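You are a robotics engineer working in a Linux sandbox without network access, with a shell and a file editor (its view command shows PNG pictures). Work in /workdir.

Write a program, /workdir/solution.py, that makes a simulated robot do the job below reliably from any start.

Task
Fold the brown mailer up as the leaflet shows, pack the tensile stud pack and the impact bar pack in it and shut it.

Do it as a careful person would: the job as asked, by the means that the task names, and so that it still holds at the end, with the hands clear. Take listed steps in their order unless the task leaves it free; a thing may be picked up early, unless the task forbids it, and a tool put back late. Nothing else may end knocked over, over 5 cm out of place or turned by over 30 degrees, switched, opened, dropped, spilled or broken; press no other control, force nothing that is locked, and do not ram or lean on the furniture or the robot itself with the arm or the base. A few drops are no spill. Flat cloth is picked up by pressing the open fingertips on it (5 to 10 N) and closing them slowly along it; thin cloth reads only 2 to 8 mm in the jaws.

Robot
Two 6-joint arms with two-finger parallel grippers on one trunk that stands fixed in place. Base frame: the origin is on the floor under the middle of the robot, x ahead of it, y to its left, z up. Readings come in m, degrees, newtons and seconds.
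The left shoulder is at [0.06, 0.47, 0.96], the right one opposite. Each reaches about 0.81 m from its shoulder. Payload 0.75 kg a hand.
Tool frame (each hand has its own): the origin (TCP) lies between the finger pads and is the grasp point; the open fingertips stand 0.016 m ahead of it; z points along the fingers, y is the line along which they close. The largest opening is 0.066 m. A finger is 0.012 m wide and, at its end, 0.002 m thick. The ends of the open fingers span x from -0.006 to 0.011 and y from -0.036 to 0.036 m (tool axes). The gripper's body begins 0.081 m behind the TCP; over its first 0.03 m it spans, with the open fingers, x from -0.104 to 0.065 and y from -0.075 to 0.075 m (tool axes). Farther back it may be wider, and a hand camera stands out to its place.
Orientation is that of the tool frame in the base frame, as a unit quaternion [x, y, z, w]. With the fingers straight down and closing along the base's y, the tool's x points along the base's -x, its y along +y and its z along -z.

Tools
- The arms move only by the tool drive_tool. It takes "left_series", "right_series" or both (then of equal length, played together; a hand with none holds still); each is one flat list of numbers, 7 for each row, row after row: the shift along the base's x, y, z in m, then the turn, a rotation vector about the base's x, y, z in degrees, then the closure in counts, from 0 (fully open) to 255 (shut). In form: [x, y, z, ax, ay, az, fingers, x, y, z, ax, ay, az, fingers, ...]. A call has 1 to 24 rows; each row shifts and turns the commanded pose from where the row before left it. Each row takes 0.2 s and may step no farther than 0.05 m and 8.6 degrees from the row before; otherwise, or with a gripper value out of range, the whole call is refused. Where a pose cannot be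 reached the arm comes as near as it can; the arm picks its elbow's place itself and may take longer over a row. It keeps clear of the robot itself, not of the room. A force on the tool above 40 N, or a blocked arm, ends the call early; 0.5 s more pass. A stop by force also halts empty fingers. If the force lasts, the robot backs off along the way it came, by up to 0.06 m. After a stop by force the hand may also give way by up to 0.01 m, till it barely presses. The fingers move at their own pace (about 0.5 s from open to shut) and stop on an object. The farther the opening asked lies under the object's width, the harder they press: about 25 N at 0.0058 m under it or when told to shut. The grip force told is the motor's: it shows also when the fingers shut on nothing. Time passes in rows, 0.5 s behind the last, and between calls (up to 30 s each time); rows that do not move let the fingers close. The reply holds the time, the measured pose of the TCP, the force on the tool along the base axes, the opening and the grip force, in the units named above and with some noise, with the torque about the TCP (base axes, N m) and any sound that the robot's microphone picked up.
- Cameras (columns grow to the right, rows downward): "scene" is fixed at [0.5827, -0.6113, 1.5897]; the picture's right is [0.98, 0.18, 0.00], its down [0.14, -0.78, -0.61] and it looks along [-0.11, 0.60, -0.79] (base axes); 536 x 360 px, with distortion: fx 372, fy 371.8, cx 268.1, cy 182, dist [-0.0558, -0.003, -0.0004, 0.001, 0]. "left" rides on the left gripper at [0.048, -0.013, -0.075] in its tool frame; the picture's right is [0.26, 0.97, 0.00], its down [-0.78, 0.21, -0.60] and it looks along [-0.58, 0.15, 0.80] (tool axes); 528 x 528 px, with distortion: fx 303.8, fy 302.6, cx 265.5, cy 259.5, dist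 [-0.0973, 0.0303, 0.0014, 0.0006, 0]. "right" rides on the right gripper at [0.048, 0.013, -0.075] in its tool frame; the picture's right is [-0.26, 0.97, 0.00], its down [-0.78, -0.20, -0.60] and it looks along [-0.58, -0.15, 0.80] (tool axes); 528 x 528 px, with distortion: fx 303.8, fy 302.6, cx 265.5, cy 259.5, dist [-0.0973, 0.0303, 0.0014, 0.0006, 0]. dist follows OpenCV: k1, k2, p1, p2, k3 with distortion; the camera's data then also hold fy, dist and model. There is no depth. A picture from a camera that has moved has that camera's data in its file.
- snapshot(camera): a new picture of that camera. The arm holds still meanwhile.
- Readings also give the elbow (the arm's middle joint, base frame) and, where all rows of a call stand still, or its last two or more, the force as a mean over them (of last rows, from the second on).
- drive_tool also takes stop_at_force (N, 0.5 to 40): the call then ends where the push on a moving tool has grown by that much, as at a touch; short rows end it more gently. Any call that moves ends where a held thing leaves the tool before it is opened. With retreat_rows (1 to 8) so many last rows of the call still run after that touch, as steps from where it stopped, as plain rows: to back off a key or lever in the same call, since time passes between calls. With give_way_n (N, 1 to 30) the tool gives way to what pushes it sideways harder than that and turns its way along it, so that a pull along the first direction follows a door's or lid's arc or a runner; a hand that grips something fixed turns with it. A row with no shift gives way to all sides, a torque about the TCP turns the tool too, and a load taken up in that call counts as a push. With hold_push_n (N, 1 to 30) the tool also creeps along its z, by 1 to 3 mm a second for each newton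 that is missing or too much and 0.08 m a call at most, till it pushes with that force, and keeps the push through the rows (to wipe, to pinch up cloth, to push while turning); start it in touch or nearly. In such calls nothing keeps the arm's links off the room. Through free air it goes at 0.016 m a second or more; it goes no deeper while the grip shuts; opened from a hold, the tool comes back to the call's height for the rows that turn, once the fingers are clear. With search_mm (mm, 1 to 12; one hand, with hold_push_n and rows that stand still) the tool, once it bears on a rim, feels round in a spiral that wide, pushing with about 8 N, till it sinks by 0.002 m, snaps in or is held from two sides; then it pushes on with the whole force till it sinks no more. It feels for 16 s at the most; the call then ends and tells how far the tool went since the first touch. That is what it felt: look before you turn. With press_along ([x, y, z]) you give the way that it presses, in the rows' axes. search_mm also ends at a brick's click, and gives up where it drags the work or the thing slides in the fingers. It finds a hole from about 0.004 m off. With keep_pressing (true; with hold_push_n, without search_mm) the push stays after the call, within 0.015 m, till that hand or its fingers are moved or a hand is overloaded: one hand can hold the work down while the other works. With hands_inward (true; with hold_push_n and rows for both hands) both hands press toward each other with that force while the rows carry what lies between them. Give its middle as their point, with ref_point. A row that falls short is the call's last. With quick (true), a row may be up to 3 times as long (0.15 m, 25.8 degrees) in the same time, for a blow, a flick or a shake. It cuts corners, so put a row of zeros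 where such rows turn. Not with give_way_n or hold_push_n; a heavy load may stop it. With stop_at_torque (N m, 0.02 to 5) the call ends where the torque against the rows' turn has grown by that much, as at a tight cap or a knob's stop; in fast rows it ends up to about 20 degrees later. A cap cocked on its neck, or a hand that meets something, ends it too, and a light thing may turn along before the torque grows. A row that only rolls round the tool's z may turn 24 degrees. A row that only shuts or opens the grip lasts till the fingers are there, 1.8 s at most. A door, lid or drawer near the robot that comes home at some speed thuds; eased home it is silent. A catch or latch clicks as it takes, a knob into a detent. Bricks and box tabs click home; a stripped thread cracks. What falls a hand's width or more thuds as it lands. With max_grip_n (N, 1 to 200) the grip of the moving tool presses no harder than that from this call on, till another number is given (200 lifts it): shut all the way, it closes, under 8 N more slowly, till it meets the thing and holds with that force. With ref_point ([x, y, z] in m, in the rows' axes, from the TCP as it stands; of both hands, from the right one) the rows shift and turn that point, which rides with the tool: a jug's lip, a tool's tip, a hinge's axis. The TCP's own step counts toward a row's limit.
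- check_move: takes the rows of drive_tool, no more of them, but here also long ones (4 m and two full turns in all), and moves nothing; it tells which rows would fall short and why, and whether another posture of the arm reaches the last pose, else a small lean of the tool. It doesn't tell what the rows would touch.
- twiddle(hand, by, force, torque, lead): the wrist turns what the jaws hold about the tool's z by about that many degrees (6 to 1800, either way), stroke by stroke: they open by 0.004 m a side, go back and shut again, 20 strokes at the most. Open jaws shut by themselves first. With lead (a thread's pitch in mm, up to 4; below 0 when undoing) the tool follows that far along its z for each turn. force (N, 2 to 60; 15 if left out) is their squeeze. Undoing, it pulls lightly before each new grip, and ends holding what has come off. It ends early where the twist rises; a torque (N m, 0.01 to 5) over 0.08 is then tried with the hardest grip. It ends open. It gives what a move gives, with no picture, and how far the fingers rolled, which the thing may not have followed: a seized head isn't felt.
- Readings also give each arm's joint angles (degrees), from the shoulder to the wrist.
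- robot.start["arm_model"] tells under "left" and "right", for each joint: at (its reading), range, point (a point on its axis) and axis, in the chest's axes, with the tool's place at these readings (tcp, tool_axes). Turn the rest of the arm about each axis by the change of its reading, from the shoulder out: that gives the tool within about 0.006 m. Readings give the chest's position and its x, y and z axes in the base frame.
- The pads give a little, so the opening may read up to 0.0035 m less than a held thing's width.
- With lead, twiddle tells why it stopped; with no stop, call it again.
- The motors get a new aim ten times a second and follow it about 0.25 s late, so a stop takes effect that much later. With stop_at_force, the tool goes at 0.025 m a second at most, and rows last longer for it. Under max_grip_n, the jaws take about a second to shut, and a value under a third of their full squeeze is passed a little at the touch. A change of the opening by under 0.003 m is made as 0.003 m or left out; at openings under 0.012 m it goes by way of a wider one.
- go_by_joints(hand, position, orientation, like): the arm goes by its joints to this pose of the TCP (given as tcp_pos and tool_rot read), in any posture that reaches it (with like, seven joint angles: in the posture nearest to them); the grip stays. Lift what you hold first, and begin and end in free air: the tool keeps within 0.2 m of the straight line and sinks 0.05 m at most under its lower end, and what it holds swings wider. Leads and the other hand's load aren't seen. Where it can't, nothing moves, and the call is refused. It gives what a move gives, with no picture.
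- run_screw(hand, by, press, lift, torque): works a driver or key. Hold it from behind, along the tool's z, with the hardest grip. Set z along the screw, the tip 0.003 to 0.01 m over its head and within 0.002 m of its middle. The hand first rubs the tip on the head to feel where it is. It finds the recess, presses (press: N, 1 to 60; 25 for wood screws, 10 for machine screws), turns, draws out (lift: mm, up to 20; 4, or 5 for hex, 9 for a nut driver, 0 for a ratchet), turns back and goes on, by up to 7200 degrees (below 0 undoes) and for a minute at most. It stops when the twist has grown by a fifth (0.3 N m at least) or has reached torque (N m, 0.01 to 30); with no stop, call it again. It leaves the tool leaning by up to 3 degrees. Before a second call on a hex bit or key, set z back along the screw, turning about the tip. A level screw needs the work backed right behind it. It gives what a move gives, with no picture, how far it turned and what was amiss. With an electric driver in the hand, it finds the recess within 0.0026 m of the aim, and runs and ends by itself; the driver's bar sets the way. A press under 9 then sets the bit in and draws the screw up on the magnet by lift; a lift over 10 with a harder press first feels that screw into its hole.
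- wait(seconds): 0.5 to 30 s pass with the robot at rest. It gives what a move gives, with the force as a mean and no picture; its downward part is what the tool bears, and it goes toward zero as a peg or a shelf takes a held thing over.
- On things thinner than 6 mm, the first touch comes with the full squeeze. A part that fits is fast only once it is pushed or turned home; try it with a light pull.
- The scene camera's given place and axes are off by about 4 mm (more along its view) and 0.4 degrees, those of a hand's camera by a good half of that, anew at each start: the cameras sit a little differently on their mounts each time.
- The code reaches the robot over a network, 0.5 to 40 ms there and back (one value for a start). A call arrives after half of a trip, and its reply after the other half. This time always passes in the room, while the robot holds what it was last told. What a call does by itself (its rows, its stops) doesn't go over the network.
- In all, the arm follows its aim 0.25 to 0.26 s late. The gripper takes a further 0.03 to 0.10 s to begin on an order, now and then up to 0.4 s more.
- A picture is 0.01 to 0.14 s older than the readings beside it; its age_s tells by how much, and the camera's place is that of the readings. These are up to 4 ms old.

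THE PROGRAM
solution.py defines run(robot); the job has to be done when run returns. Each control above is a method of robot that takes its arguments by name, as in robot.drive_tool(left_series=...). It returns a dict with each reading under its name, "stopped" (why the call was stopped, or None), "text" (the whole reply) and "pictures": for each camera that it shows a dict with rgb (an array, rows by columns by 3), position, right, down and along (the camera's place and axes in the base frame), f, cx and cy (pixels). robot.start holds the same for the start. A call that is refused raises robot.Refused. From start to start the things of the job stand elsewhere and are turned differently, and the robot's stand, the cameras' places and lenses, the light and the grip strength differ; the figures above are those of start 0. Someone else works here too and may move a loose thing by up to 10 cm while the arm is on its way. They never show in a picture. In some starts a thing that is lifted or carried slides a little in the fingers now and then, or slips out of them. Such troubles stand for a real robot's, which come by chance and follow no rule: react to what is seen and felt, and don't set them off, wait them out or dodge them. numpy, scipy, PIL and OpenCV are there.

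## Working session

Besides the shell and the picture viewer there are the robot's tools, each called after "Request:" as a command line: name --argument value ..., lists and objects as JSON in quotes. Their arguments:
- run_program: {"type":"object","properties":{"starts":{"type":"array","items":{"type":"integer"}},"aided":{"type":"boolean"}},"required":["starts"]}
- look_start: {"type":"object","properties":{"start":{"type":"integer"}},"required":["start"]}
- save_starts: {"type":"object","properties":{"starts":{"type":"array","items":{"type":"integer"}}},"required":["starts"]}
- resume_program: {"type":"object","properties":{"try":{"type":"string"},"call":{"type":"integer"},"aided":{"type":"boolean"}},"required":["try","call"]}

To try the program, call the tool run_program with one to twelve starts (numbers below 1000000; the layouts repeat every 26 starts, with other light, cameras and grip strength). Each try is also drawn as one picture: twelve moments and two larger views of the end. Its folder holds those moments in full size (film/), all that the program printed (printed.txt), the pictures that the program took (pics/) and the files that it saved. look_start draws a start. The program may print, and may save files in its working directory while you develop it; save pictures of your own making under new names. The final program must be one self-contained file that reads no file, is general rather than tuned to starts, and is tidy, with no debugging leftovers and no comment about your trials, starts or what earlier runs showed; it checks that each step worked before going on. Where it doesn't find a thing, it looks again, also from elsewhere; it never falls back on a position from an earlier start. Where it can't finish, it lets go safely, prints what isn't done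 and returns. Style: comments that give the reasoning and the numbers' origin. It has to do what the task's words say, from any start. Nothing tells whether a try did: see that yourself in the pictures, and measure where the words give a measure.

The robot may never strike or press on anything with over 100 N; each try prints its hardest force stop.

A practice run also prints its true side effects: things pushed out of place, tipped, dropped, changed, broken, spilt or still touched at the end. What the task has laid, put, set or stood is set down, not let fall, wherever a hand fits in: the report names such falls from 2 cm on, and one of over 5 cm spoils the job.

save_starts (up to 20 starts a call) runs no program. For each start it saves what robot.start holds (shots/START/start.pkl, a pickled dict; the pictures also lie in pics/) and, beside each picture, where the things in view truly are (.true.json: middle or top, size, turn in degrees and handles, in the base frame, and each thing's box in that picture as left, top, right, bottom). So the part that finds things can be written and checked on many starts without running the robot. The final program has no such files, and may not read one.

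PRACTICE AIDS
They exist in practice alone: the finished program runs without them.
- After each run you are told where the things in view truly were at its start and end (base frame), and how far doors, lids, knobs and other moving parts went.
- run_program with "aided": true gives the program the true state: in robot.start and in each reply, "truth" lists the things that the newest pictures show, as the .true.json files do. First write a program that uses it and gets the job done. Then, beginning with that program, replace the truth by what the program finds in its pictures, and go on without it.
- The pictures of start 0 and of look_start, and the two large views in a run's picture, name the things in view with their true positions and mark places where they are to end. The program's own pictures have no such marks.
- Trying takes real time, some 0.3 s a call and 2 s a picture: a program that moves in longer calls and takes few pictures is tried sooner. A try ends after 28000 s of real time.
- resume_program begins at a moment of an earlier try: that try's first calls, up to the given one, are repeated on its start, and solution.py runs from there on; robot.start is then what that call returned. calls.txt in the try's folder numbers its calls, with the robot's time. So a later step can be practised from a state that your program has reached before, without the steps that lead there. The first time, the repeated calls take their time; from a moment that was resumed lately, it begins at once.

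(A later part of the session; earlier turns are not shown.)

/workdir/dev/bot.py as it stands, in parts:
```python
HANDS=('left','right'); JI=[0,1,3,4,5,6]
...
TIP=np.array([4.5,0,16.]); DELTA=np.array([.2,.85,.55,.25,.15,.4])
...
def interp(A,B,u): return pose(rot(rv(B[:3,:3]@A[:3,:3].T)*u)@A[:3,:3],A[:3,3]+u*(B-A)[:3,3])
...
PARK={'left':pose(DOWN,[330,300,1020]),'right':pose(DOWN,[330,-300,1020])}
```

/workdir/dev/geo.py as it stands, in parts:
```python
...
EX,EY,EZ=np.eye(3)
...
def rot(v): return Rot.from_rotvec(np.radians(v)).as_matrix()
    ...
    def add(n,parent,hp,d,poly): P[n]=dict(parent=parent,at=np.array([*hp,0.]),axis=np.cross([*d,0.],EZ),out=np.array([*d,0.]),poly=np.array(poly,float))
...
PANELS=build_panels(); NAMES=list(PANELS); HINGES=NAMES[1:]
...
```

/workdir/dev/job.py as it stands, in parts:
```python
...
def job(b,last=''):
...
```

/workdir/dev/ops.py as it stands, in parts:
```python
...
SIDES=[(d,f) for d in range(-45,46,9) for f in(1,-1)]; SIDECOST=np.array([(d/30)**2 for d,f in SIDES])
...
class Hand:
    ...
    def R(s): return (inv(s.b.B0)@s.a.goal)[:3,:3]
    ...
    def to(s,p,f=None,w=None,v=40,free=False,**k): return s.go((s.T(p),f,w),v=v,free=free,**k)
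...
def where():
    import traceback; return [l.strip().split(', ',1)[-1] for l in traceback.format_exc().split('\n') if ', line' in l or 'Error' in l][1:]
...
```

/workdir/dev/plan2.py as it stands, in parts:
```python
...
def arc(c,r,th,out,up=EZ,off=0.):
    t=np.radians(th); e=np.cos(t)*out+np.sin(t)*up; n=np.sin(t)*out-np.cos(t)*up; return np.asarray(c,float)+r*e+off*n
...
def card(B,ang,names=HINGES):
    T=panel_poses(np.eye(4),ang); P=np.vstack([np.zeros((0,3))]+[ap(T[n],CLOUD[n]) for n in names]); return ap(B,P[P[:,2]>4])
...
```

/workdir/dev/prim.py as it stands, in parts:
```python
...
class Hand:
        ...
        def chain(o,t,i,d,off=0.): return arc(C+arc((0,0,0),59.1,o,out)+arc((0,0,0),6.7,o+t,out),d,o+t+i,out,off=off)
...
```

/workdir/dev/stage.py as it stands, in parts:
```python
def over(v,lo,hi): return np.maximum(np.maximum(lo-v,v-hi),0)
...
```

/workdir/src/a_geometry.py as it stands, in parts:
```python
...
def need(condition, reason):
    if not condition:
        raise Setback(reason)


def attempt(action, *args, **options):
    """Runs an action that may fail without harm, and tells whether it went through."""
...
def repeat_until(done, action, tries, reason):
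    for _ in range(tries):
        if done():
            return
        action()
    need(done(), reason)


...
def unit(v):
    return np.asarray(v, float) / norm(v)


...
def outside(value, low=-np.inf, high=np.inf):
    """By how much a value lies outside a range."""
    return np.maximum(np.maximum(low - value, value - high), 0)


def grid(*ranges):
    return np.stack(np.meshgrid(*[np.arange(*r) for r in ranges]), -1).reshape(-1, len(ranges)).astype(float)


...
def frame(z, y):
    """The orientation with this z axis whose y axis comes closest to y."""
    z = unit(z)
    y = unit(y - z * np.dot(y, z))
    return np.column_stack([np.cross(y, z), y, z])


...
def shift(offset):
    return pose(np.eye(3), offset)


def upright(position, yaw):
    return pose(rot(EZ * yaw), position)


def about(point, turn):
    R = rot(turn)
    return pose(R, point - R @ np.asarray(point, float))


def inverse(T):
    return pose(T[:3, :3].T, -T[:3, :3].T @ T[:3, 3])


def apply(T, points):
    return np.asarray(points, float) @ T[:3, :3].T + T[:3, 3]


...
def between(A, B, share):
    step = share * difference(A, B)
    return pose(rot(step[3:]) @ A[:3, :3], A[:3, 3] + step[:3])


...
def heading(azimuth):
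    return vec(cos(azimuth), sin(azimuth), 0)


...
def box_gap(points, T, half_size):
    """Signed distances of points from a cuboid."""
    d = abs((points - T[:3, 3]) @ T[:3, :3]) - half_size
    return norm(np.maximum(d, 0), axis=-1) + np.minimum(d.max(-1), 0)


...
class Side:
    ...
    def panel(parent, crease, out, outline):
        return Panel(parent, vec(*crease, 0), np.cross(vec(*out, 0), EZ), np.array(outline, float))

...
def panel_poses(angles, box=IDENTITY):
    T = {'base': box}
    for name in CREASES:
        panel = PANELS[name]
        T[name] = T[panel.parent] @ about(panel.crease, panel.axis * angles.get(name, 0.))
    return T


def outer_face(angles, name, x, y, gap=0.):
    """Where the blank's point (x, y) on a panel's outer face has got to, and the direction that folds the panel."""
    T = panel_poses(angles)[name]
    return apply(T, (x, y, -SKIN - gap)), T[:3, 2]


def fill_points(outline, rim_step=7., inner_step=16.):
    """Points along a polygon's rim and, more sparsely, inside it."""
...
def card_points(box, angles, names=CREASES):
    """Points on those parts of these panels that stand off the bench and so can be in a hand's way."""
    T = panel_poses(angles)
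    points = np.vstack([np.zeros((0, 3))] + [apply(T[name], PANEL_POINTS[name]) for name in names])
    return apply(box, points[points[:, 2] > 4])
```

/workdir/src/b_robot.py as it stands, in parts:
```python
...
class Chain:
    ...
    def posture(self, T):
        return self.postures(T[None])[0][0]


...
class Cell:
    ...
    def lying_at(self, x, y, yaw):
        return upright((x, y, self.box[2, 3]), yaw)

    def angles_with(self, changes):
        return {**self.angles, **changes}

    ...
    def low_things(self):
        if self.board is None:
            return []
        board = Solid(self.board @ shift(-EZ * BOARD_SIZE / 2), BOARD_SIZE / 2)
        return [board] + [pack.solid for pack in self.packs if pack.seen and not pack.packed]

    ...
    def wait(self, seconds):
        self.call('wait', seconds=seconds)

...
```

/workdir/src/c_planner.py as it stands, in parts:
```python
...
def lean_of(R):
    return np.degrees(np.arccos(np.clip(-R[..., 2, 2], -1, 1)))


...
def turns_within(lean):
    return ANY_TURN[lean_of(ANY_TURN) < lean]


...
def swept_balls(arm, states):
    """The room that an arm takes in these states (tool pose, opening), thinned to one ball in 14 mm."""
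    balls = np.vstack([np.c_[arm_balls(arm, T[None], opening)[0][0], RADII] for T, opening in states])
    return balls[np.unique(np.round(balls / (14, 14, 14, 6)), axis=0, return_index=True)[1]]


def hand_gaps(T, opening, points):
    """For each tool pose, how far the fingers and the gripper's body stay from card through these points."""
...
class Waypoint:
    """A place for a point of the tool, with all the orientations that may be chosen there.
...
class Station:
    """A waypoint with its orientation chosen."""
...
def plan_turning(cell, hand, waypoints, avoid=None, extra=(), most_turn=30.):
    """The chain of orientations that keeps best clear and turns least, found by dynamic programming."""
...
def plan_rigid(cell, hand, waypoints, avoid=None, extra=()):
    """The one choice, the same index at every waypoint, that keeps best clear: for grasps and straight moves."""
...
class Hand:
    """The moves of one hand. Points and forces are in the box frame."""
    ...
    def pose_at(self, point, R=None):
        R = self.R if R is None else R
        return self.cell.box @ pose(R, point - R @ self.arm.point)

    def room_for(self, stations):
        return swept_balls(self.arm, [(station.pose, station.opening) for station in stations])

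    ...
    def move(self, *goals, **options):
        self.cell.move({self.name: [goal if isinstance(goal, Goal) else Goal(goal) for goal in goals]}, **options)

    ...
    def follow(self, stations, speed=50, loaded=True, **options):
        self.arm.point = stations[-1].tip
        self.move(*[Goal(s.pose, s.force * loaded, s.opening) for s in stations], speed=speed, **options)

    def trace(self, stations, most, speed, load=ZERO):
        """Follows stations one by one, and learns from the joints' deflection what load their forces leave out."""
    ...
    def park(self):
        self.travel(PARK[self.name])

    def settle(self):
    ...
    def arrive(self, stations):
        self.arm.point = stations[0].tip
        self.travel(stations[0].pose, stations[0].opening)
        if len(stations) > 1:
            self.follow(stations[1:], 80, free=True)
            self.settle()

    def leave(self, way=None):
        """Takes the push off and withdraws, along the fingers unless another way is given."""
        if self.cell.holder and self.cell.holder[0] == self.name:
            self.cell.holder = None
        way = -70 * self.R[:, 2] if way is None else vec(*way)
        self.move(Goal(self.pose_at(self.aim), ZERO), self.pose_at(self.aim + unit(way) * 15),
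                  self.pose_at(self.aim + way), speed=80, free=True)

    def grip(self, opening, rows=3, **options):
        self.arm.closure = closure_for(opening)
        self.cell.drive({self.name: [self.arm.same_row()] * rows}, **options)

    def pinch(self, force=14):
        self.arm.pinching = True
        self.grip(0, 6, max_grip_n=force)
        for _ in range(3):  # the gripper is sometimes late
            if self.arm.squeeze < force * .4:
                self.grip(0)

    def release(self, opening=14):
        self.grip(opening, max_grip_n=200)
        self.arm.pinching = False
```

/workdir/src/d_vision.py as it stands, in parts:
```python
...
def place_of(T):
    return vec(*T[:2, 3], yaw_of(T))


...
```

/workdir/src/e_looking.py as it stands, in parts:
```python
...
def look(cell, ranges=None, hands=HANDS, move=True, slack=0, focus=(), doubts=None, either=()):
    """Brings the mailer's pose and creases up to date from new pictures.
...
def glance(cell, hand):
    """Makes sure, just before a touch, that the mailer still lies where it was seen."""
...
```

```bash
cd /workdir; grep -n -A3 "def tilted\|^def home\|^def place\|^def card\|^def panel_points" dev/geo.py dev/plan2.py dev/bot.py dev/look.py; grep -n -A9 "def say\|def mark\|def take" dev/bot.py; cat dev/res.py; grep -n -A4 "^def fit\|^def search\|^class Label\|^def places_near\|^def place_of\|^def sliding" src/d_vision.py; grep -n -A12 "^class At" dev/plan2.py; grep -n -A14 "^def plan" dev/plan2.py; tail -3 solution.py
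```

```text
dev/plan2.py:5:def place(x,y,yaw): return pose(rot([0,0,yaw]),[x,y,741.4])
dev/plan2.py-6-class Reach:
dev/plan2.py-7-    def __init__(s,ch):
dev/plan2.py-8-        T,p,a=ch.fk(np.zeros(6),True); s.ch=ch; s.S=p[1]; s.a=a; s.R0=T[:3,:3]; s.w=ap(inv(T),p[4]); s.er=np.cross(a[1],EZ)
--
dev/plan2.py:38:def panel_points(poly,step=7.,grid=16.):
dev/plan2.py-39-    P=[a+(b-a)*u for a,b in zip(poly,np.roll(poly,-1,0)) for u in np.arange(0,1,1/np.ceil(np.linalg.norm(b-a)/step))]; lo,hi=poly.min(0),poly.max(0)
dev/plan2.py-40-    P+=[(x,y) for x in np.arange(lo[0]+grid/2,hi[0],grid) for y in np.arange(lo[1]+grid/2,hi[1],grid) if cv2.pointPolygonTest(poly.astype(np.float32),(x,y),True)>4]
dev/plan2.py-41-    return np.c_[P,np.zeros(len(P))]
--
dev/plan2.py:43:def card(B,ang,names=HINGES):
dev/plan2.py-44-    T=panel_poses(np.eye(4),ang); P=np.vstack([np.zeros((0,3))]+[ap(T[n],CLOUD[n]) for n in names]); return ap(B,P[P[:,2]>4])
dev/plan2.py-45-PLATE=(pose(p=[30,0,800]),np.array([150,600,30.]))
dev/plan2.py-46-EASY=dict(mount=30,elbow=10,reach=30,limit=13,wrist=20,plate=25,table=15,things=25,hands=35,body=25,finger=9,touch=12)
--
dev/plan2.py:74:def tilted(out,lean,side,flip): return rot(np.cross(EZ,out)*lean)@rot(out*side)@frame(-EZ,out*flip)
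dev/plan2.py-75-class At:
dev/plan2.py-76-    """one waypoint with its choice of tool orientations, in the box frame"""
dev/plan2.py-77-    def __init__(s,p,R=ANY,w=0.,pt=TIP,n=None,cost=0.,ang={},touch=(),skip=(),back=0.,f=(0,0,0),things=None,B=None):
--
dev/look.py:11:def home(b,h,focus=()):
dev/look.py-12-    """the hand waits on its own side, jaws open, looking at the mailer"""
dev/look.py-13-    a=b.A[h]; T,q,c=view_poses(b,h,ap(b.B0,(0,25,35)),(300,370),110); c=c+np.linalg.norm(T[:,:3,3]-PARK[h][:3,3],axis=1)/40+(abs(q-a.qd)*[1,1,1,1,1,.7]).max(1)/50; eyes=(T@a.HE)[:,:3,3]; picks=[]; left=c.copy()
dev/look.py-14-    for _ in range(12):
79:    def take(s,r,n=1):
80-        s.n+=n
81-        if 'left_tcp_pos' in r:
82-            for a in s.A.values(): a.read(r)
83-        s.fresh=[]
84-        for t in r.get('truth',[]):
85-            s.truth[t['name']]=t; k=SHORT.get(t['name'][13:])
86-            if k: s.true[k]=t['now']; s.fresh.append(k)
87-        odd=[l for l in r['text'].split('\n') if not any(k in l for k in('stops so far','time:','_tcp_pos','_tool_rot','_contact_force','_mean force','_ft_torque','_grip_','_joint angles','_elbow','joints allow','chest ','taken'))]
88-        s.clicks+=sum(l.count('click') for l in r['text'].split('\n') if l.startswith('heard')); s.time=r.get('time',getattr(s,'time',0))
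--
91:    def mark(s,name):
92-        dump({k:v for k,v in vars(s).items() if k!='r'},f'state_{s.n}.pkl'); log('MARK',name,'call',s.n,'t',round(s.time))
93-    @staticmethod
94-    def restore(robot,run,call):
95-        b=Bot.__new__(Bot); vars(b).update(load(f'/workdir/runs/{run}/state_{call}.pkl')); b.r=robot; b.take(robot.start,0); return b
96-    def B(s):
97-        m=s.truth['brown mailer']; return pose(rot([0,0,m['yaw']]),(m['centre'][0]*1000,m['centre'][1]*1000,741.4))
98-    def eye(s,h,T,w=66):
99-        """the hand's camera with the tool at T"""
100-        a=s.A[h]; o=s.A[OTHER[h]]; cam=copy.copy(a.lens); cam.T=T@a.HE; cam.free=finger_mask(cam,a.HE,w); cam.arms=swept(o,[(o.T,o.w)]); return cam
--
167:    def say(s,tag,*names,hands=HANDS):
168-        m=s.truth.get('brown mailer',dict(centre=s.B0[:3,3]/1000,yaw=0,tilt=0)); d=ap(inv(s.B0),np.array(m['centre'])*1000)
169-        log(s.n,tag,*[f'{h[0]} tip {s.tip(h).round(1)} err {(s.tip(h)-ap(inv(s.B0)@s.A[h].goal,s.A[h].pt)).round(1)} P {(s.B0[:3,:3].T@s.A[h].force).round(1)}' for h in hands],'raw',*[round(np.linalg.norm(a.F)) for a in s.A.values()],'box',d.round(0),m['yaw'],m['tilt'],*[f"{n}={s.true.get(n)}{'' if n in s.fresh else '?'}" for n in names])
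170-PARK={'left':pose(DOWN,[330,300,1020]),'right':pose(DOWN,[330,-300,1020])}
def resume(robot):
    import glob,os
    t=robot.start['time']; p=np.array(robot.start['left_tcp_pos'])*1000; found=[]
    for f in glob.glob('/workdir/runs/*/log.txt'):
        for m in re.finditer(r'MARK .* call (\d+) t (\d+)',open(f).read()):
            s=f'{os.path.dirname(f)}/state_{m[1]}.pkl'
            if abs(int(m[2])-t)<3 and os.path.exists(s):
                v=load(s); found.append((np.linalg.norm(v['A']['left'].Tr[:3,3]-p)+np.linalg.norm(v['A']['right'].Tr[:3,3]-np.array(robot.start['right_tcp_pos'])*1000),s))
    d,s=min(found); log('RESUME',s,round(d,2)); b=Bot.__new__(Bot); vars(b).update(load(s)); b.r=robot; b.take(robot.start,0)
    for a in b.A.values(): a.C=a.cmd
    return b
108:class Label(Plate):
109-    """A pack's white label: much brighter than the coloured top round it, which lacks the tint."""
110-
111-    def likeness(self, inside, beyond):
112-        brighter = np.log((inside.min(-1) + 8) / (beyond.min(-1) + 8)) / .5
--
240:def fit(model, cameras, spread, spans, creases=None):
241-    """Moves the model onto the edges in the pictures, and returns the share of its silhouette that is met.
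242-
243-    `spread` is the doubt about its three shifts and three turns, and `creases` that about each crease. Each round
244-    seeks the edges within the next of `spans` (pixels) and solves a least-squares problem that discounts outliers.
--
268:def sliding(mm, degrees=3.):
269-    """The doubt about the pose of a thing that lies flat."""
270-    return mm, mm, 0, 0, 0, degrees
271-
272-
--
316:def search(model, camera, places, margin, samples=160):
317-    """Puts the model at the best of these places (rows of x, y, yaw), and returns its score there."""
318-    T = poses(spin(EZ, places[:, 2]), places * LEVEL + model.pose[:3, 3] * EZ)
319-    scores = silhouette_scores(model, camera, T, margin, samples)
320-    model.pose = T[scores.argmax()]
--
324:def place_of(T):
325-    return vec(*T[:2, 3], yaw_of(T))
326-
327-
328:def places_near(T, mm, mm_step, degrees, degree_step):
329-    return grid((-mm, mm + .1, mm_step), (-mm, mm + .1, mm_step), (-degrees, degrees + .1, degree_step)) + place_of(T)
330-
331-
75:class At:
76-    """one waypoint with its choice of tool orientations, in the box frame"""
77-    def __init__(s,p,R=ANY,w=0.,pt=TIP,n=None,cost=0.,ang={},touch=(),skip=(),back=0.,f=(0,0,0),things=None,B=None):
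78-        s.R=R=np.asarray(R); s.w=w; s.ang=ang; s.touch=touch; s.skip=skip; s.f=np.asarray(f,float); s.things=things; s.cost=cost+np.zeros(len(R)); s.pt=np.broadcast_to(np.asarray(pt,float),(len(R),3))
79-        s.p=np.asarray(p,float)-back*R[:,:,2]
80-        if n is not None: s.p=s.p-np.outer((np.einsum('nij,kj,i->nk',R,CORNERS-TIP,n)).max(1),n)
81-        s.T=np.tile(np.eye(4),(len(R),1,1)); s.T[:,:3,:3]=R; s.T[:,:3,3]=s.p-np.einsum('nij,nj->ni',R,s.pt); s.B=B
82-class Way:
83-    """the chosen pose of a waypoint"""
84-    @property
85-    def T(s): return (s.b.B0 if s.B is None else s.B)@s.local
86-    def __init__(s,b,at,i): s.b=b; s.B=at.B; s.local=at.T[i]; s.R=at.R[i]; s.p=at.p[i]; s.pt=at.pt[i]; s.w=at.w; s.f=at.f; s.ang=at.ang; s.i=i
87-def plan(b,h,S,tag='',avoid=None,extra=(),turn=30.,stiff=1.,strict=True,same=False):
87:def plan(b,h,S,tag='',avoid=None,extra=(),turn=30.,stiff=1.,strict=True,same=False):
88-    """the chain of orientations through the waypoints S that keeps best clear and turns least"""
89-    def scene(s):
90-        B=b.B0 if s.B is None else s.B; ang={**b.ang,**s.ang}; names=[n for n in HINGES if n not in s.touch and n not in s.skip]
91-        M=b.B0 if B is I4 else B; return B,np.vstack([card(M,ang,names),*extra]),card(M,ang,s.touch)
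92-    push=lambda s:b.B0[:3,:3]@s.f*(np.linalg.norm(s.f)>11); C=[scene(s) for s in S]; L=[]; picks=[]
93-    if same:
94-        bound=sum(penalty(margins(b,h,B@s.T,s.w,(),(),(),None,s.things,push(s))[0])+s.cost for s,(B,_,_) in zip(S,C)); order=np.argsort(bound); total=np.inf
95-        for k in np.array_split(order,len(order)//400+1):
96-            if bound[k[0]]>=min(total,150) and picks: break
97-            M=[margins(b,h,B@s.T[k],s.w,cloud,touch,avoid,None,s.things,push(s)) for s,(B,cloud,touch) in zip(S,C)]; c=sum(penalty(m)+s.cost[k] for s,(m,_,_) in zip(S,M))+sum(200*(abs(u[1]-v[1]).max(1)>60) for u,v in zip(M,M[1:])); i=c.argmin()
98-            if c[i]<total: total=c[i]; picks=[(k[i],q[i],{n:v[i] for n,v in m.items()}) for m,q,_ in M]
99-    else:
100-        for s,(B,cloud,touch) in zip(S,C):
101-            m,q,k=margins(b,h,B@s.T,s.w,cloud,touch,avoid,s.cost,s.things,push(s)); c=penalty(m)+s.cost[k]; R=s.R[k].reshape(-1,9); prev=None
    return b
def main(robot):
    b=begin(robot); job(b)
```

```bash
cd /workdir/src; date
cat > f_folding.py <<'EOF'
# ----------------------------------------------------------------------------------------------------------------------
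# Ways to touch the card. A crease is elastic up to about 13 degrees and keeps about 0.6 of what it is bent beyond,
# more when it is held for a while; so a wall that is to stand at 85 degrees is folded to 145.
# ----------------------------------------------------------------------------------------------------------------------

def hold_way(spots, lean=45, force=20, **options):
    """Shut fingers come down on the flat card at one of these spots (x, y, cost)."""
    turns = turns_within(lean + 1)
    points = np.repeat([(x, y, SKIN) for x, y, _ in spots], len(turns), 0)
    cost = np.concatenate([(lean_of(turns) / 30) ** 2 + spot[2] for spot in spots])
    return [Waypoint(points, np.tile(turns, (len(spots), 1, 1)), normal=-EZ, cost=cost, back=back,
                     force=-EZ * force * (back == 0), **options) for back in (70, 30, 0)]


def touch_down(hand, point, force):
    hand.to(point + EZ * 6, speed=60, free=True)
    hand.settle()
    hand.to(point, speed=25)
    hand.to(point, -EZ * force, hold=1)


def hold_along(hand, route, force):
    force *= hand.cell.ease ** .5
    hand.arrive(route[:2])
    glance(hand.cell, hand.other.name)
    touch_down(hand, route[-1].point, force)
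    hand.cell.holder = hand.name, force


def hold_down(hand, spots, room, force, lean=45, cost=None):
    """Holds the mailer on the mat, clear of the room that the other hand is going to need."""
    waypoints, other = hold_way(spots, lean, force), hand.other.arm
    if cost:
        waypoints[-1].cost += cost(waypoints[-1])
    avoid = np.vstack([room, swept_balls(other, [(other.goal, other.goal_opening)])])
    hold_along(hand, hand.plan(waypoints, rigid=True, avoid=avoid), force)


def lowest_corner(R, y):
    corners = vec((0, y, 16), (9.5, y, 16))
    return corners[corners @ R[2] < (corners @ R[2]).min() + .3].mean(0)


def jaws(point, out, lean, opening, face=.5, low=True, **options):
    """A waypoint for jaws that open along `out` and lean out that way; the planner may tilt them sideways.

    A positive `face` works with the outer finger's pad, a negative one with the inner finger's back, that far from the
    pad. With `low` it is the fingertip's lowest corner that goes to the point.
    """
    turns, tips, cost = [], [], []
    for tilt in range(-45, 46, 9):
        for flip in (1, -1):
            turns.append(rot(np.cross(EZ, out) * lean) @ rot(out * tilt) @ frame(-EZ, out * flip))
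            y = flip * np.sign(face) * (opening / 2 + abs(face))
            tips.append(lowest_corner(turns[-1], y) if low else (TIP[0], y, TIP[2]))
            cost.append((tilt / 30) ** 2)
    return Waypoint(point, turns, opening, tips, cost=cost, **options)


def pinch_way(cell, name, grasps, states, away, back=(65, 35), opening=36, touch=()):
    """The hand takes a panel by its faces and rides on it through these states (angles, pose of the mailer or None).

    `grasps` holds (point, direction of the fingers, cost) on the flat blank, `away` (back, offset) for the retreat.
    """
    turns = np.array([frame((*along, 0), EZ * flip) for _, along, _ in grasps for flip in (1, -1)])
    points = np.repeat([(*point, 0) for point, _, _ in grasps], 2, 0)
    cost = np.repeat([grasp[2] for grasp in grasps], 2) / len(states)

    def at(angles, box, offset=ZERO, **options):
        T = panel_poses(cell.angles_with(angles))[name]
        return Waypoint(apply(T, points) + offset, T[:3, :3] @ turns, cost=cost, angles=angles, ignore=(name,),
                        touch=touch, box=box, **options)

    return ([at(*states[0], back=d, opening=opening) for d in (*back, 0)] + [at(*state) for state in states]
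            + [at(*states[-1], offset, back=d, opening=14) for d, offset in away])


class Edge:
    """A free edge of the flat blank, to be pried up by `top` degrees about a hinge.

    The finger pushes against the edge with `push` and lifts with `lift`, which its friction of about 0.5 has to bear.
    `fade` lessens the push with the angle. With `insist` the hand makes up for what it has fallen behind.
    """

    def __init__(self, point, out, hinge, top, lift, push, panels, axis=None, fade=((25, 50), (1, .6)), insist=False):
        self.point, self.out, self.hinge = vec(*point, -SKIN), out, vec(*hinge, -SKIN)
        self.axis = np.cross(out, EZ) if axis is None else axis
        self.top, self.lift, self.push, self.panels, self.fade, self.insist = top, lift, push, panels, fade, insist

    def turned(self, angle, offset=ZERO):
        return about(self.hinge + offset, self.axis * angle)

    def way(self):
        beside = self.point + self.out * 9
        return [jaws(point, self.out, 8, OPEN, 1, ignore=self.panels)
                for point in (beside + EZ * 70, beside + EZ * 9, beside, apply(self.turned(self.top), self.point))]


def pry(hand, route, edge):
    """Lifts an edge by friction, with the pad of the outer finger. The crease keeps enough to get under it later."""
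    push, out, beside = edge.push * hand.cell.ease, edge.out, edge.point + edge.out * 9
    hand.arrive(route[:2])
    hand.to(beside - EZ, -EZ * 4, speed=15, hold=1)
    if hand.point[2] < -4.6:  # the finger has landed beside the mat, and would push on the mat's edge
        hand.to(beside + EZ, ZERO, speed=20)
        hand.to(edge.point + out * 1.5 + EZ, speed=20, hold=1)
        hand.to(edge.point + out * 1.5 - EZ, -EZ * 3, speed=15, hold=1)
    hand.to(edge.point * LEVEL + EZ * hand.point[2] - out * 1.5, -out * push - EZ * 3, speed=15, hold=1)
    for _ in range(3):
        if -hand.force @ out < push * .6:
            hand.to(hand.point - out * 2, speed=15, hold=1)
    # The load comes off the mat bit by bit, so that the joints' friction has turned round before the lift.
    start = hand.point
    hand.move(*[Goal(hand.pose_at(start + EZ * rise), EZ * lift - out * push)
                for rise, lift in ((0, -2), (0, -1), (0, 0), (.4, .4), (.8, .8))], hold=1)
    start = hand.point * LEVEL + start * EZ

    def on_arc(angle, lift=0., loose=0.):
        X = edge.turned(angle, start - edge.point)
        force = X[:3, :3] @ (EZ * lift - out * push * np.interp(angle, *edge.fade))
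        return Goal(hand.pose_at(apply(X, start + out * loose)), ZERO if loose else force)

    hand.move(*[on_arc(a, edge.lift * min(1, a / 14)) for a in np.linspace(edge.top / 13, edge.top, 6)], speed=45)
    behind = np.degrees(norm(hand.aim - hand.point) / norm(np.cross(edge.point - edge.hinge, edge.axis)))
    if edge.insist and behind > 4:
        hand.move(on_arc(edge.top + behind, edge.lift * 1.2), speed=45)
    hand.move(on_arc(edge.top - 5, loose=3), on_arc(edge.top * .6, loose=12), speed=25)
    hand.leave((0, 0, 60))


def folding_force(angle, force, out, down):
    """A push square to a wall, with a share of it downward so that the mailer doesn't slide."""
    return unit(arc(ZERO, 1 - down, angle + 90, out) - down * EZ) * force


OVERFOLD = ((139, 6), (144, 9))  # the last angles and forces of an overfold, for planning


def overfold(hand, stations, name, hinge, out, radius, goal, force):
    """Pushes a wall over in steps, each aimed from where the fingertip has got to, and lets the crease set."""
    def angle():
        d = hand.point - hinge
        return np.degrees(np.arctan2(d[2], d @ out)) - .7

    def push(at, newtons):
        return folding_force(at, newtons, out, np.interp(at, (108, 135), (0, .45)))

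    most = 21  # with the joints' friction on top, more would come near the robot's stop at 40 N
    for _ in range(20):
        before = angle()
        if before > goal - 2.5:
            break
        aim = min(before + (10 if before < 125 else 6), goal)
        station = min(stations, key=lambda s: abs(s.angles[name] - aim))
        hand.arm.point = station.tip
        hand.move(Goal(hand.pose_at(arc(hinge, radius, aim + .7, out), station.R), push(aim, force), station.opening),
                  speed=25, hold=1)
        if force >= most and angle() < before + 1:
            break
        force = min(most, force + np.clip((aim - angle()) * .5, .5, 4))
    hand.to(hand.point, push(angle(), force * .85))
    hand.cell.wait(25)


# ----------------------------------------------------------------------------------------------------------------------
# Leaflet, step 2: the back wall. It carries the lid, so it is raised by the far edge of the lid's left wing.
# ----------------------------------------------------------------------------------------------------------------------

def wing_edge(push=6.2, top=39):
    return Edge((-112, 224.8), heading(109.6), (0, 66), top, 1.8, push, COVER, EX, ((28, 39), (1, .9)))


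def raised_wing_edge(back, lid):
    """Where that edge has got to, and its level outward direction."""
    edge = wing_edge()
    return (apply(panel_poses(dict(back=back, lid=lid))[LEFT.wing], edge.point),
            unit(edge.out * (cos(back + lid), 1, 0)))


def heave_way(back, lid):
    """The outer finger hooks under the pried edge and takes the whole cover up to about the vertical."""
    def at(angle, bend, under, offset=ZERO, **options):
        point, out = raised_wing_edge(angle, lid + bend)
        slope = angle + lid + bend
        lean = np.interp(slope, (55, 100), (38, 23))
        return jaws(point - arc(ZERO, under, max(90 - lean, slope), out) + offset, out, lean, OPEN,
                    angles=dict(back=angle, lid=lid + bend), touch=(LEFT.wing,), **options)

    point, out = raised_wing_edge(back, lid)
    under = min(14, point[2] + .5)
    way = [at(back, 0, under, offset) for offset in (out * 9 + EZ * 70, out * 9, -out * 1.5)]
    for angle in np.linspace(back + 6, min(84, 94 - lid), 8):
        bend = min(angle - back, 10)  # the lid's crease bends elastically under the load
        slope = angle + lid + bend
        way.append(at(angle, bend, np.interp(slope, (15, 45, 85), (under, max(under - 2, 9), 15)),
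                      force=arc(ZERO, bend * .15, slope + 90, EY)))
    return way


def heave(hand):
    cell = hand.cell
    route = hand.plan(heave_way(cell.angles['back'], cell.angles['lid']))
    hand.arrive(route[:2])
    slack = 0.  # more than about 4 N along the lid would buckle its crease, so the hand yields outward
    for station in route[2:]:
        slope = station.angles['back'] + station.angles['lid']
        radial, hand.arm.point = arc(ZERO, 1, slope, EY), station.tip
        point = station.point + radial * slack * np.interp(slope, (60, 90), (1, 0))
        hand.move(Goal(hand.pose_at(point, station.R), station.force, station.opening), speed=50)
        slack += max((hand.point - hand.aim) @ radial - 1.5, 0) * .8
    cell.angles['back'] = 36
    hand.follow(route[-2:-7:-1], 70, loaded=False)
    hand.leave((0, 12, 60))
    look(cell, dict(back=(0, 60), lid=(-6, 50)), [hand.name])


BACK_HINGE = vec(-35, BASE_Y, 0)


def back_way(back, lid):
    """Shut fingers raise the cover from behind, slide down it onto the back wall, and fold that over."""
    def at(point, lean, back_now, lid_now, out=EY, **options):
        return jaws(point, out, lean, 0, -2, angles=dict(back=back_now, lid=lid_now), touch=COVER, **options)

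    def on_wing(angle, bend, offset=ZERO, **options):
        point, out = raised_wing_edge(angle, lid + bend)
        slope = angle + lid + bend
        lean = np.interp(slope, (30, 60, 95), (24, 26, 35))
        return at(point - arc(ZERO, 17, max(110 - lean, slope), out) + offset, lean, angle, lid + bend, out, **options)

    def on_wall(angle, lean, lid_now, force):
        return at(arc(BACK_HINGE, 49, angle, EY, SKIN), lean, angle, lid_now, force=force)

    way = [on_wing(back, 0, EY * 10 + EZ * 70), on_wing(back, 0, EY * 10)]
    top = max(78 - lid, back + 4)
    for share in (.25, .5, .75, 1):
        angle = back + (top - back) * share
        way.append(on_wing(angle, 9 * share, force=arc(ZERO, 1.5 * share, angle + lid + 100, EY)))
    for angle, lean, height in (((top + 88) / 2, 43, 60), (88, 45, 41)):
        bent = min(lid + 6, 102 - angle)
        point = outer_face(dict(back=angle, lid=bent), 'lid', BACK_HINGE[0] - 30, LID_Y + height)[0]
        way.append(at(point, lean, angle, bent, force=-EY * 2.5))
    way += [on_wall(angle, lean, bent, arc(ZERO, force, angle + 90, EY))
            for angle, lean, bent, force in ((92, 45, 0, 4.5), (105, 45, 0, 5), (120, 44, -5, 6.5), (132, 42, -22, 9))]
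    way += [on_wall(angle, 42, 104 - angle, folding_force(angle, force + 3, EY, .5)) for angle, force in OVERFOLD]
    retreat = ((0, -25, 45), 42), ((0, 5, 52), 45), ((-20, 30, 110), 40), ((-60, 30, 190), 30)
    return way + [jaws(BACK_HINGE + offset, EY, lean, 0, -2, ignore=COVER) for offset, lean in retreat]


BODY_EDGES = np.float32([box[:3] + box[3:] * u for box in BODY_BOXES for u in grid(*[(-1, 1.1, .5)] * 3)
                         if (abs(u) == 1).sum() > 1])


def lid_stop_cost(waypoint):
    """The lid swings against the holding gripper as the back wall goes over. That should stop it at about 104 degrees,
    far from its crease and by the lid itself rather than a wing: so it ends leaning back, out of the later work."""
    crease = arc(EY * BASE_Y, WALL_HEIGHT, OVERFOLD[-1][0], EY)
    points = BODY_EDGES @ np.float32(np.swapaxes(waypoint.R, 1, 2)) + np.float32(waypoint.T[:, None, :3, 3] - crease)
    x, y, z = np.moveaxis(points, -1, 0)
    radius, angle = np.hypot(y, z), np.degrees(np.arctan2(z, y))
    any_panel = np.where((abs(x) < np.where(radius < 120, 145, 92)) & (radius < 185), angle, 150).min(1)
    on_lid = np.where((abs(x) < 80) & (radius < 165), angle, 150)
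    first = np.arange(len(on_lid)), on_lid.argmin(1)
    return (((on_lid[first] - 104) / 5) ** 2 + (outside(radius[first], 100) / 10) ** 2
            + (outside(on_lid[first] - any_panel, 0, 3) / 2) ** 2)


def raise_back(cell):
    hand = Hand(cell, 'left')
    prying = hand.plan(wing_edge().way(), rigid=True, avoid=())
    later = hand.plan(heave_way(6, 0), avoid=()) + hand.plan(back_way(38, 0), avoid=())[:-4]
    spots = [(x - 20, y, x / 30 + (y + 40) / 25) for x in (0, 30, 60) for y in (-48, -32, -16)]
    hold_down(hand.other, spots, hand.room_for(prying + later), 20, 54, lid_stop_cost)
    pushes = iter((4, 4.7, 5.4, 6.2))

    def pry_wing():
        # A short, firm pry loosens the back crease; the long one has to be light, or the lid's crease buckles.
        pry(hand, prying, wing_edge(top=20))
        pry(hand, prying, wing_edge(next(pushes)))
        cell.angles.update(back=5, lid=-1)
        look(cell, dict(back=(0, 12, 1), lid=(-4, 20, 1)), [hand.name])

    repeat_until(lambda: raised_wing_edge(cell.angles['back'], cell.angles['lid'])[0][2] > 6, pry_wing, 4,
                 'the lid stays flat')
    repeat_until(lambda: cell.angles['back'] > 18, lambda: heave(hand), 2, 'the back wall stays flat')
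    route = hand.plan(back_way(cell.angles['back'], cell.angles['lid']))
    hand.arrive(route[:2])
    for stations, speed in ((route[2:6], 60), (route[6:8], 70), (route[8:10], 70), (route[10:11], 30)):
        hand.follow(stations, speed)
    overfold(hand, route[10:-4], 'back', BACK_HINGE, EY, 49, 146, 5)
    cell.angles.update(back=83, lid=-12)
    hand.follow(route[-4:-2], 60)
    hand.follow(route[-2:], 100, free=True)
    hand.other.leave()
    look(cell, {'back': (0, 100), 'lid': (-40, 70), LEFT.back_ear: (-20, 4), RIGHT.back_ear: (-20, 4)})


# ----------------------------------------------------------------------------------------------------------------------
# Leaflet, step 2: the front wall. It is short and stiff, so it is loosened first, while the blank is easy to slide.
# ----------------------------------------------------------------------------------------------------------------------

FRONT_HEIGHT = FRONT_END - BASE_Y
FRONT_PRY_XS = (75, 40, -40, -75)


def front_edge(x, top=51):
    return Edge((x, -FRONT_END), -EY, (0, -BASE_Y), top, 3.4, 10, ('front',), insist=top < 45)


def front_way(x, start):
    """The outer finger hooks under the front wall and draws it up and over; the jaws close to stay off the base."""
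    hinge, out = vec(x, -BASE_Y, 0), -EY

    def at(point, lean, opening, angle, force=ZERO):
        waypoint = jaws(point, out, lean, opening, angles={'front': angle}, ignore=('front',), force=force)
        # The hand tilts to the right by about 32 degrees, away from the holding hand.
        waypoint.cost = ((np.degrees(np.arcsin(-waypoint.R[:, 0, 2])) - 32) / 30) ** 2
        return waypoint

    edge = arc(hinge, FRONT_HEIGHT, start, out, SKIN)
    below = vec(x, edge[1] - 6, max(edge[2] - 9, 2))
    way = [at(below + EZ * 70, 14, 62, start), at(below, 14, 62, start)]
    # The wall's angle, the hand's lean and opening, how far the finger reaches under, and how much it draws down.
    for angle, lean, opening, under, draw in ((0, 15, 62, 9, 0), (35, 17, 60, 9, 0), (50, 20, 56, 9, 0),
                                              (65, 20, 50, 10, .2), (80, 20, 44, 11, .5), (95, 20, 36, 12.5, .6),
                                              (110, 20, 28, 14, .6), (122, 18, 20, 15, .6), (133, 15, 14, 15.5, .5)):
        angle = max(angle, start + 5)
        edge = arc(hinge - EX * max(angle - 80, 0) / 7, FRONT_HEIGHT, angle, out, SKIN)
        force = (arc(ZERO, np.interp(angle, (30, 110), (3.6, 5.2)), max(angle, 40) + 90, out)
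                 - arc(ZERO, 5 * draw, angle, out) - EX * 2 * draw)
        way.append(at(edge - arc(ZERO, under, max(90 - lean, angle), out), lean, opening, angle, force))
    return way + [at(arc(hinge - EX * 8, 44, angle, out, SKIN), 14, 14, angle, folding_force(angle, force, out, .5))
                  for angle, force in OVERFOLD]


FrontPlan = namedtuple('FrontPlan', 'cost x route holding')


def plan_at_front(cell, ways, planner, offsets, ys, extra=()):
    """The best of these ways (by their x) for the right hand, with a holder as nearly in line as there is room for."""
    best = FrontPlan(np.inf, None, None, None)
    for x, waypoints in ways.items():
        route = planner(cell, 'right', waypoints, avoid=())
        if route.cost < best.cost:
            spots = [(x - offset, y, (offset / 35) ** 2) for offset in offsets for y in ys if abs(x - offset) < 90]
            holding = plan_rigid(cell, 'left', hold_way(spots), Hand(cell, 'right').room_for(route), extra)
            best = min(best, FrontPlan(route.cost + holding.cost, x, route, holding), key=lambda plan: plan.cost)
    return best


def plan_front_pry(cell):
    ways = {x: front_edge(x).way() for x in FRONT_PRY_XS}
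    for x, way in ways.items():
        # Where the edge overhangs the mat the finger gets under it, which is surer than friction.
        if apply(inverse(cell.mat) @ cell.box, (x, -FRONT_END, 0))[1] >= -216:
            way[0].cost = way[0].cost * 8 + 25
    return plan_at_front(cell, ways, plan_rigid, (0, 20, 40), (-20, 10, 40))


def plan_front_sweep(cell):
    swept = [card_points(cell.box, cell.angles_with({'front': angle}), ('front', LEFT.front_ear))
             for angle in range(60, 151, 18)]
    ways = {x: front_way(x, cell.angles['front']) for x in (78, 55, 32)}
    return plan_at_front(cell, ways, plan_turning, (25, 42, 60, 80), (12, 28), swept)


def loosen_front(cell):
    hand, plan = Hand(cell, 'right'), plan_front_pry(cell)
    need(plan.cost < BLOCKED, 'there is no room at the front wall')
    top = 51 if plate_gap(place_of(cell.box)[None], LEFT.front_ear)[0] > 5 else 36  # its ear may be under the plate
    hold_along(hand.other, plan.holding, 20)

    def pry_front():
        pry(hand, plan.route, front_edge(plan.x, top))
        cell.angles['front'] = top * .4
        look(cell, dict(front=(0, 30, 1)), [hand.name])

    repeat_until(lambda: cell.angles['front'] > 7, pry_front, 3, 'the front wall stays flat')
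    hand.other.leave()
    look(cell)


def raise_front(cell):
    hand, plan = Hand(cell, 'right'), plan_front_sweep(cell)
    need(plan.cost < 1.5 * BLOCKED, 'there is no room at the front wall')
    hold_along(hand.other, plan.holding, 22)
    route = plan.route
    hand.arrive(route[:2])
    for stations, speed in ((route[2:7], 50), (route[7:-2], 35), (route[-2:-1], 25)):
        hand.follow(stations, speed)
    overfold(hand, route[-4:], 'front', vec(plan.x - 8, -BASE_Y, 0), -EY, 44, 145, 8)
    cell.angles['front'] = 85
    hand.follow(route[-3:-9:-1], loaded=False)
    hand.leave((0, -10, 70))
    hand.other.leave()
    look(cell, {'front': (10, 104), LEFT.front_ear: (-24, 4), RIGHT.front_ear: (-24, 4)})


# ----------------------------------------------------------------------------------------------------------------------
# Leaflet, step 3: the ears
# ----------------------------------------------------------------------------------------------------------------------

def ear_way(cell, side, name):
    """Shut fingers push an ear round to 152 degrees, 43 mm from its crease."""
    start, wall_sign = cell.angles[name], 1 if name == side.back_ear else -1

    def at(angle, gap=0., **options):
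        angles, height = {name: angle}, np.interp(angle, (40, 100), (20, 26))
        point, normal = outer_face(cell.angles_with(angles), name, side.sign * (EAR_X + 43),
                                   wall_sign * (BASE_Y + height), gap)
        facing = ANY_TURN[:, :, 2] @ normal  # the fingers should point at the card, so that their tip touches it
        cost = (outside(facing, -.1) / .08) ** 2 if gap else (outside(facing, .2) / .25) ** 2 * (angle < 75)
        return Waypoint(point, normal=normal, angles=angles, force=normal * 1.4 * (not gap), cost=cost, **options)

    pushes = [at(angle, touch=(name,)) for angle in (*np.linspace(start + 12, 146, 8), 152)]
    for push in pushes[1:3]:  # a finger's flank on the ear's upper edge would jam it and turn the whole mailer
        flank = hand_gaps(push.T, 0, card_points(IDENTITY, cell.angles_with(push.angles), (name,)))[0]
        push.cost += (outside(flank, 0) / 1.3) ** 2
    return [at(start, 14 + .3 * max(-start, 0), back=back) for back in (60, 25, 0)] + pushes


def open_ears(cell, side):
    return [name for name in side.ears if cell.angles[name] < 75]


def fold_ears(cell, side):
    hand, ears = Hand(cell, side.hand), open_ears(cell, side)
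    ahead, stations = copy.copy(cell), []
    for name in ears:
        stations += Hand(ahead, side.hand).plan(ear_way(ahead, side, name), avoid=())
        ahead.angles = ahead.angles_with({name: 90})
    hold_down(hand.other, [(-side.sign * x, 0, (x - 30) / 30) for x in (30, 50, 70)], hand.room_for(stations), 12)
    for name in ears:
        route = hand.plan(ear_way(cell, side, name))
        hand.arrive(route[:3])
        hand.follow(route[3:-3], 60)
        hand.trace(route[-3:], 4, 40)
        cell.wait(20)
        cell.angles[name] = 88
        hand.follow(route[-2:-7:-1], 70, loaded=False)
        hand.leave()
        if name == ears[-1]:
            hand.other.leave()
        look(cell, {PANELS[name].parent: (60, 94), name: (-20, 110, 3)}, [hand.name] if cell.holder else HANDS)


# ----------------------------------------------------------------------------------------------------------------------
# Leaflet, steps 4 and 5: a side's outer wall goes up, and its inner wall is rolled over the ears till the tabs click
# ----------------------------------------------------------------------------------------------------------------------

class DoubleWall:
    """The ways for one side. Its state is the angles of its three creases: outer wall, narrow top, inner wall."""

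    def __init__(self, side):
        self.side, self.out, self.hinge = side, side.out, side.out * BASE_X
        self.edge = Edge((side.sign * SIDE_END, 0), side.out, (side.sign * TOP_X, 0), 51, 2.2, 9, side.walls)

    def state(self, cell):
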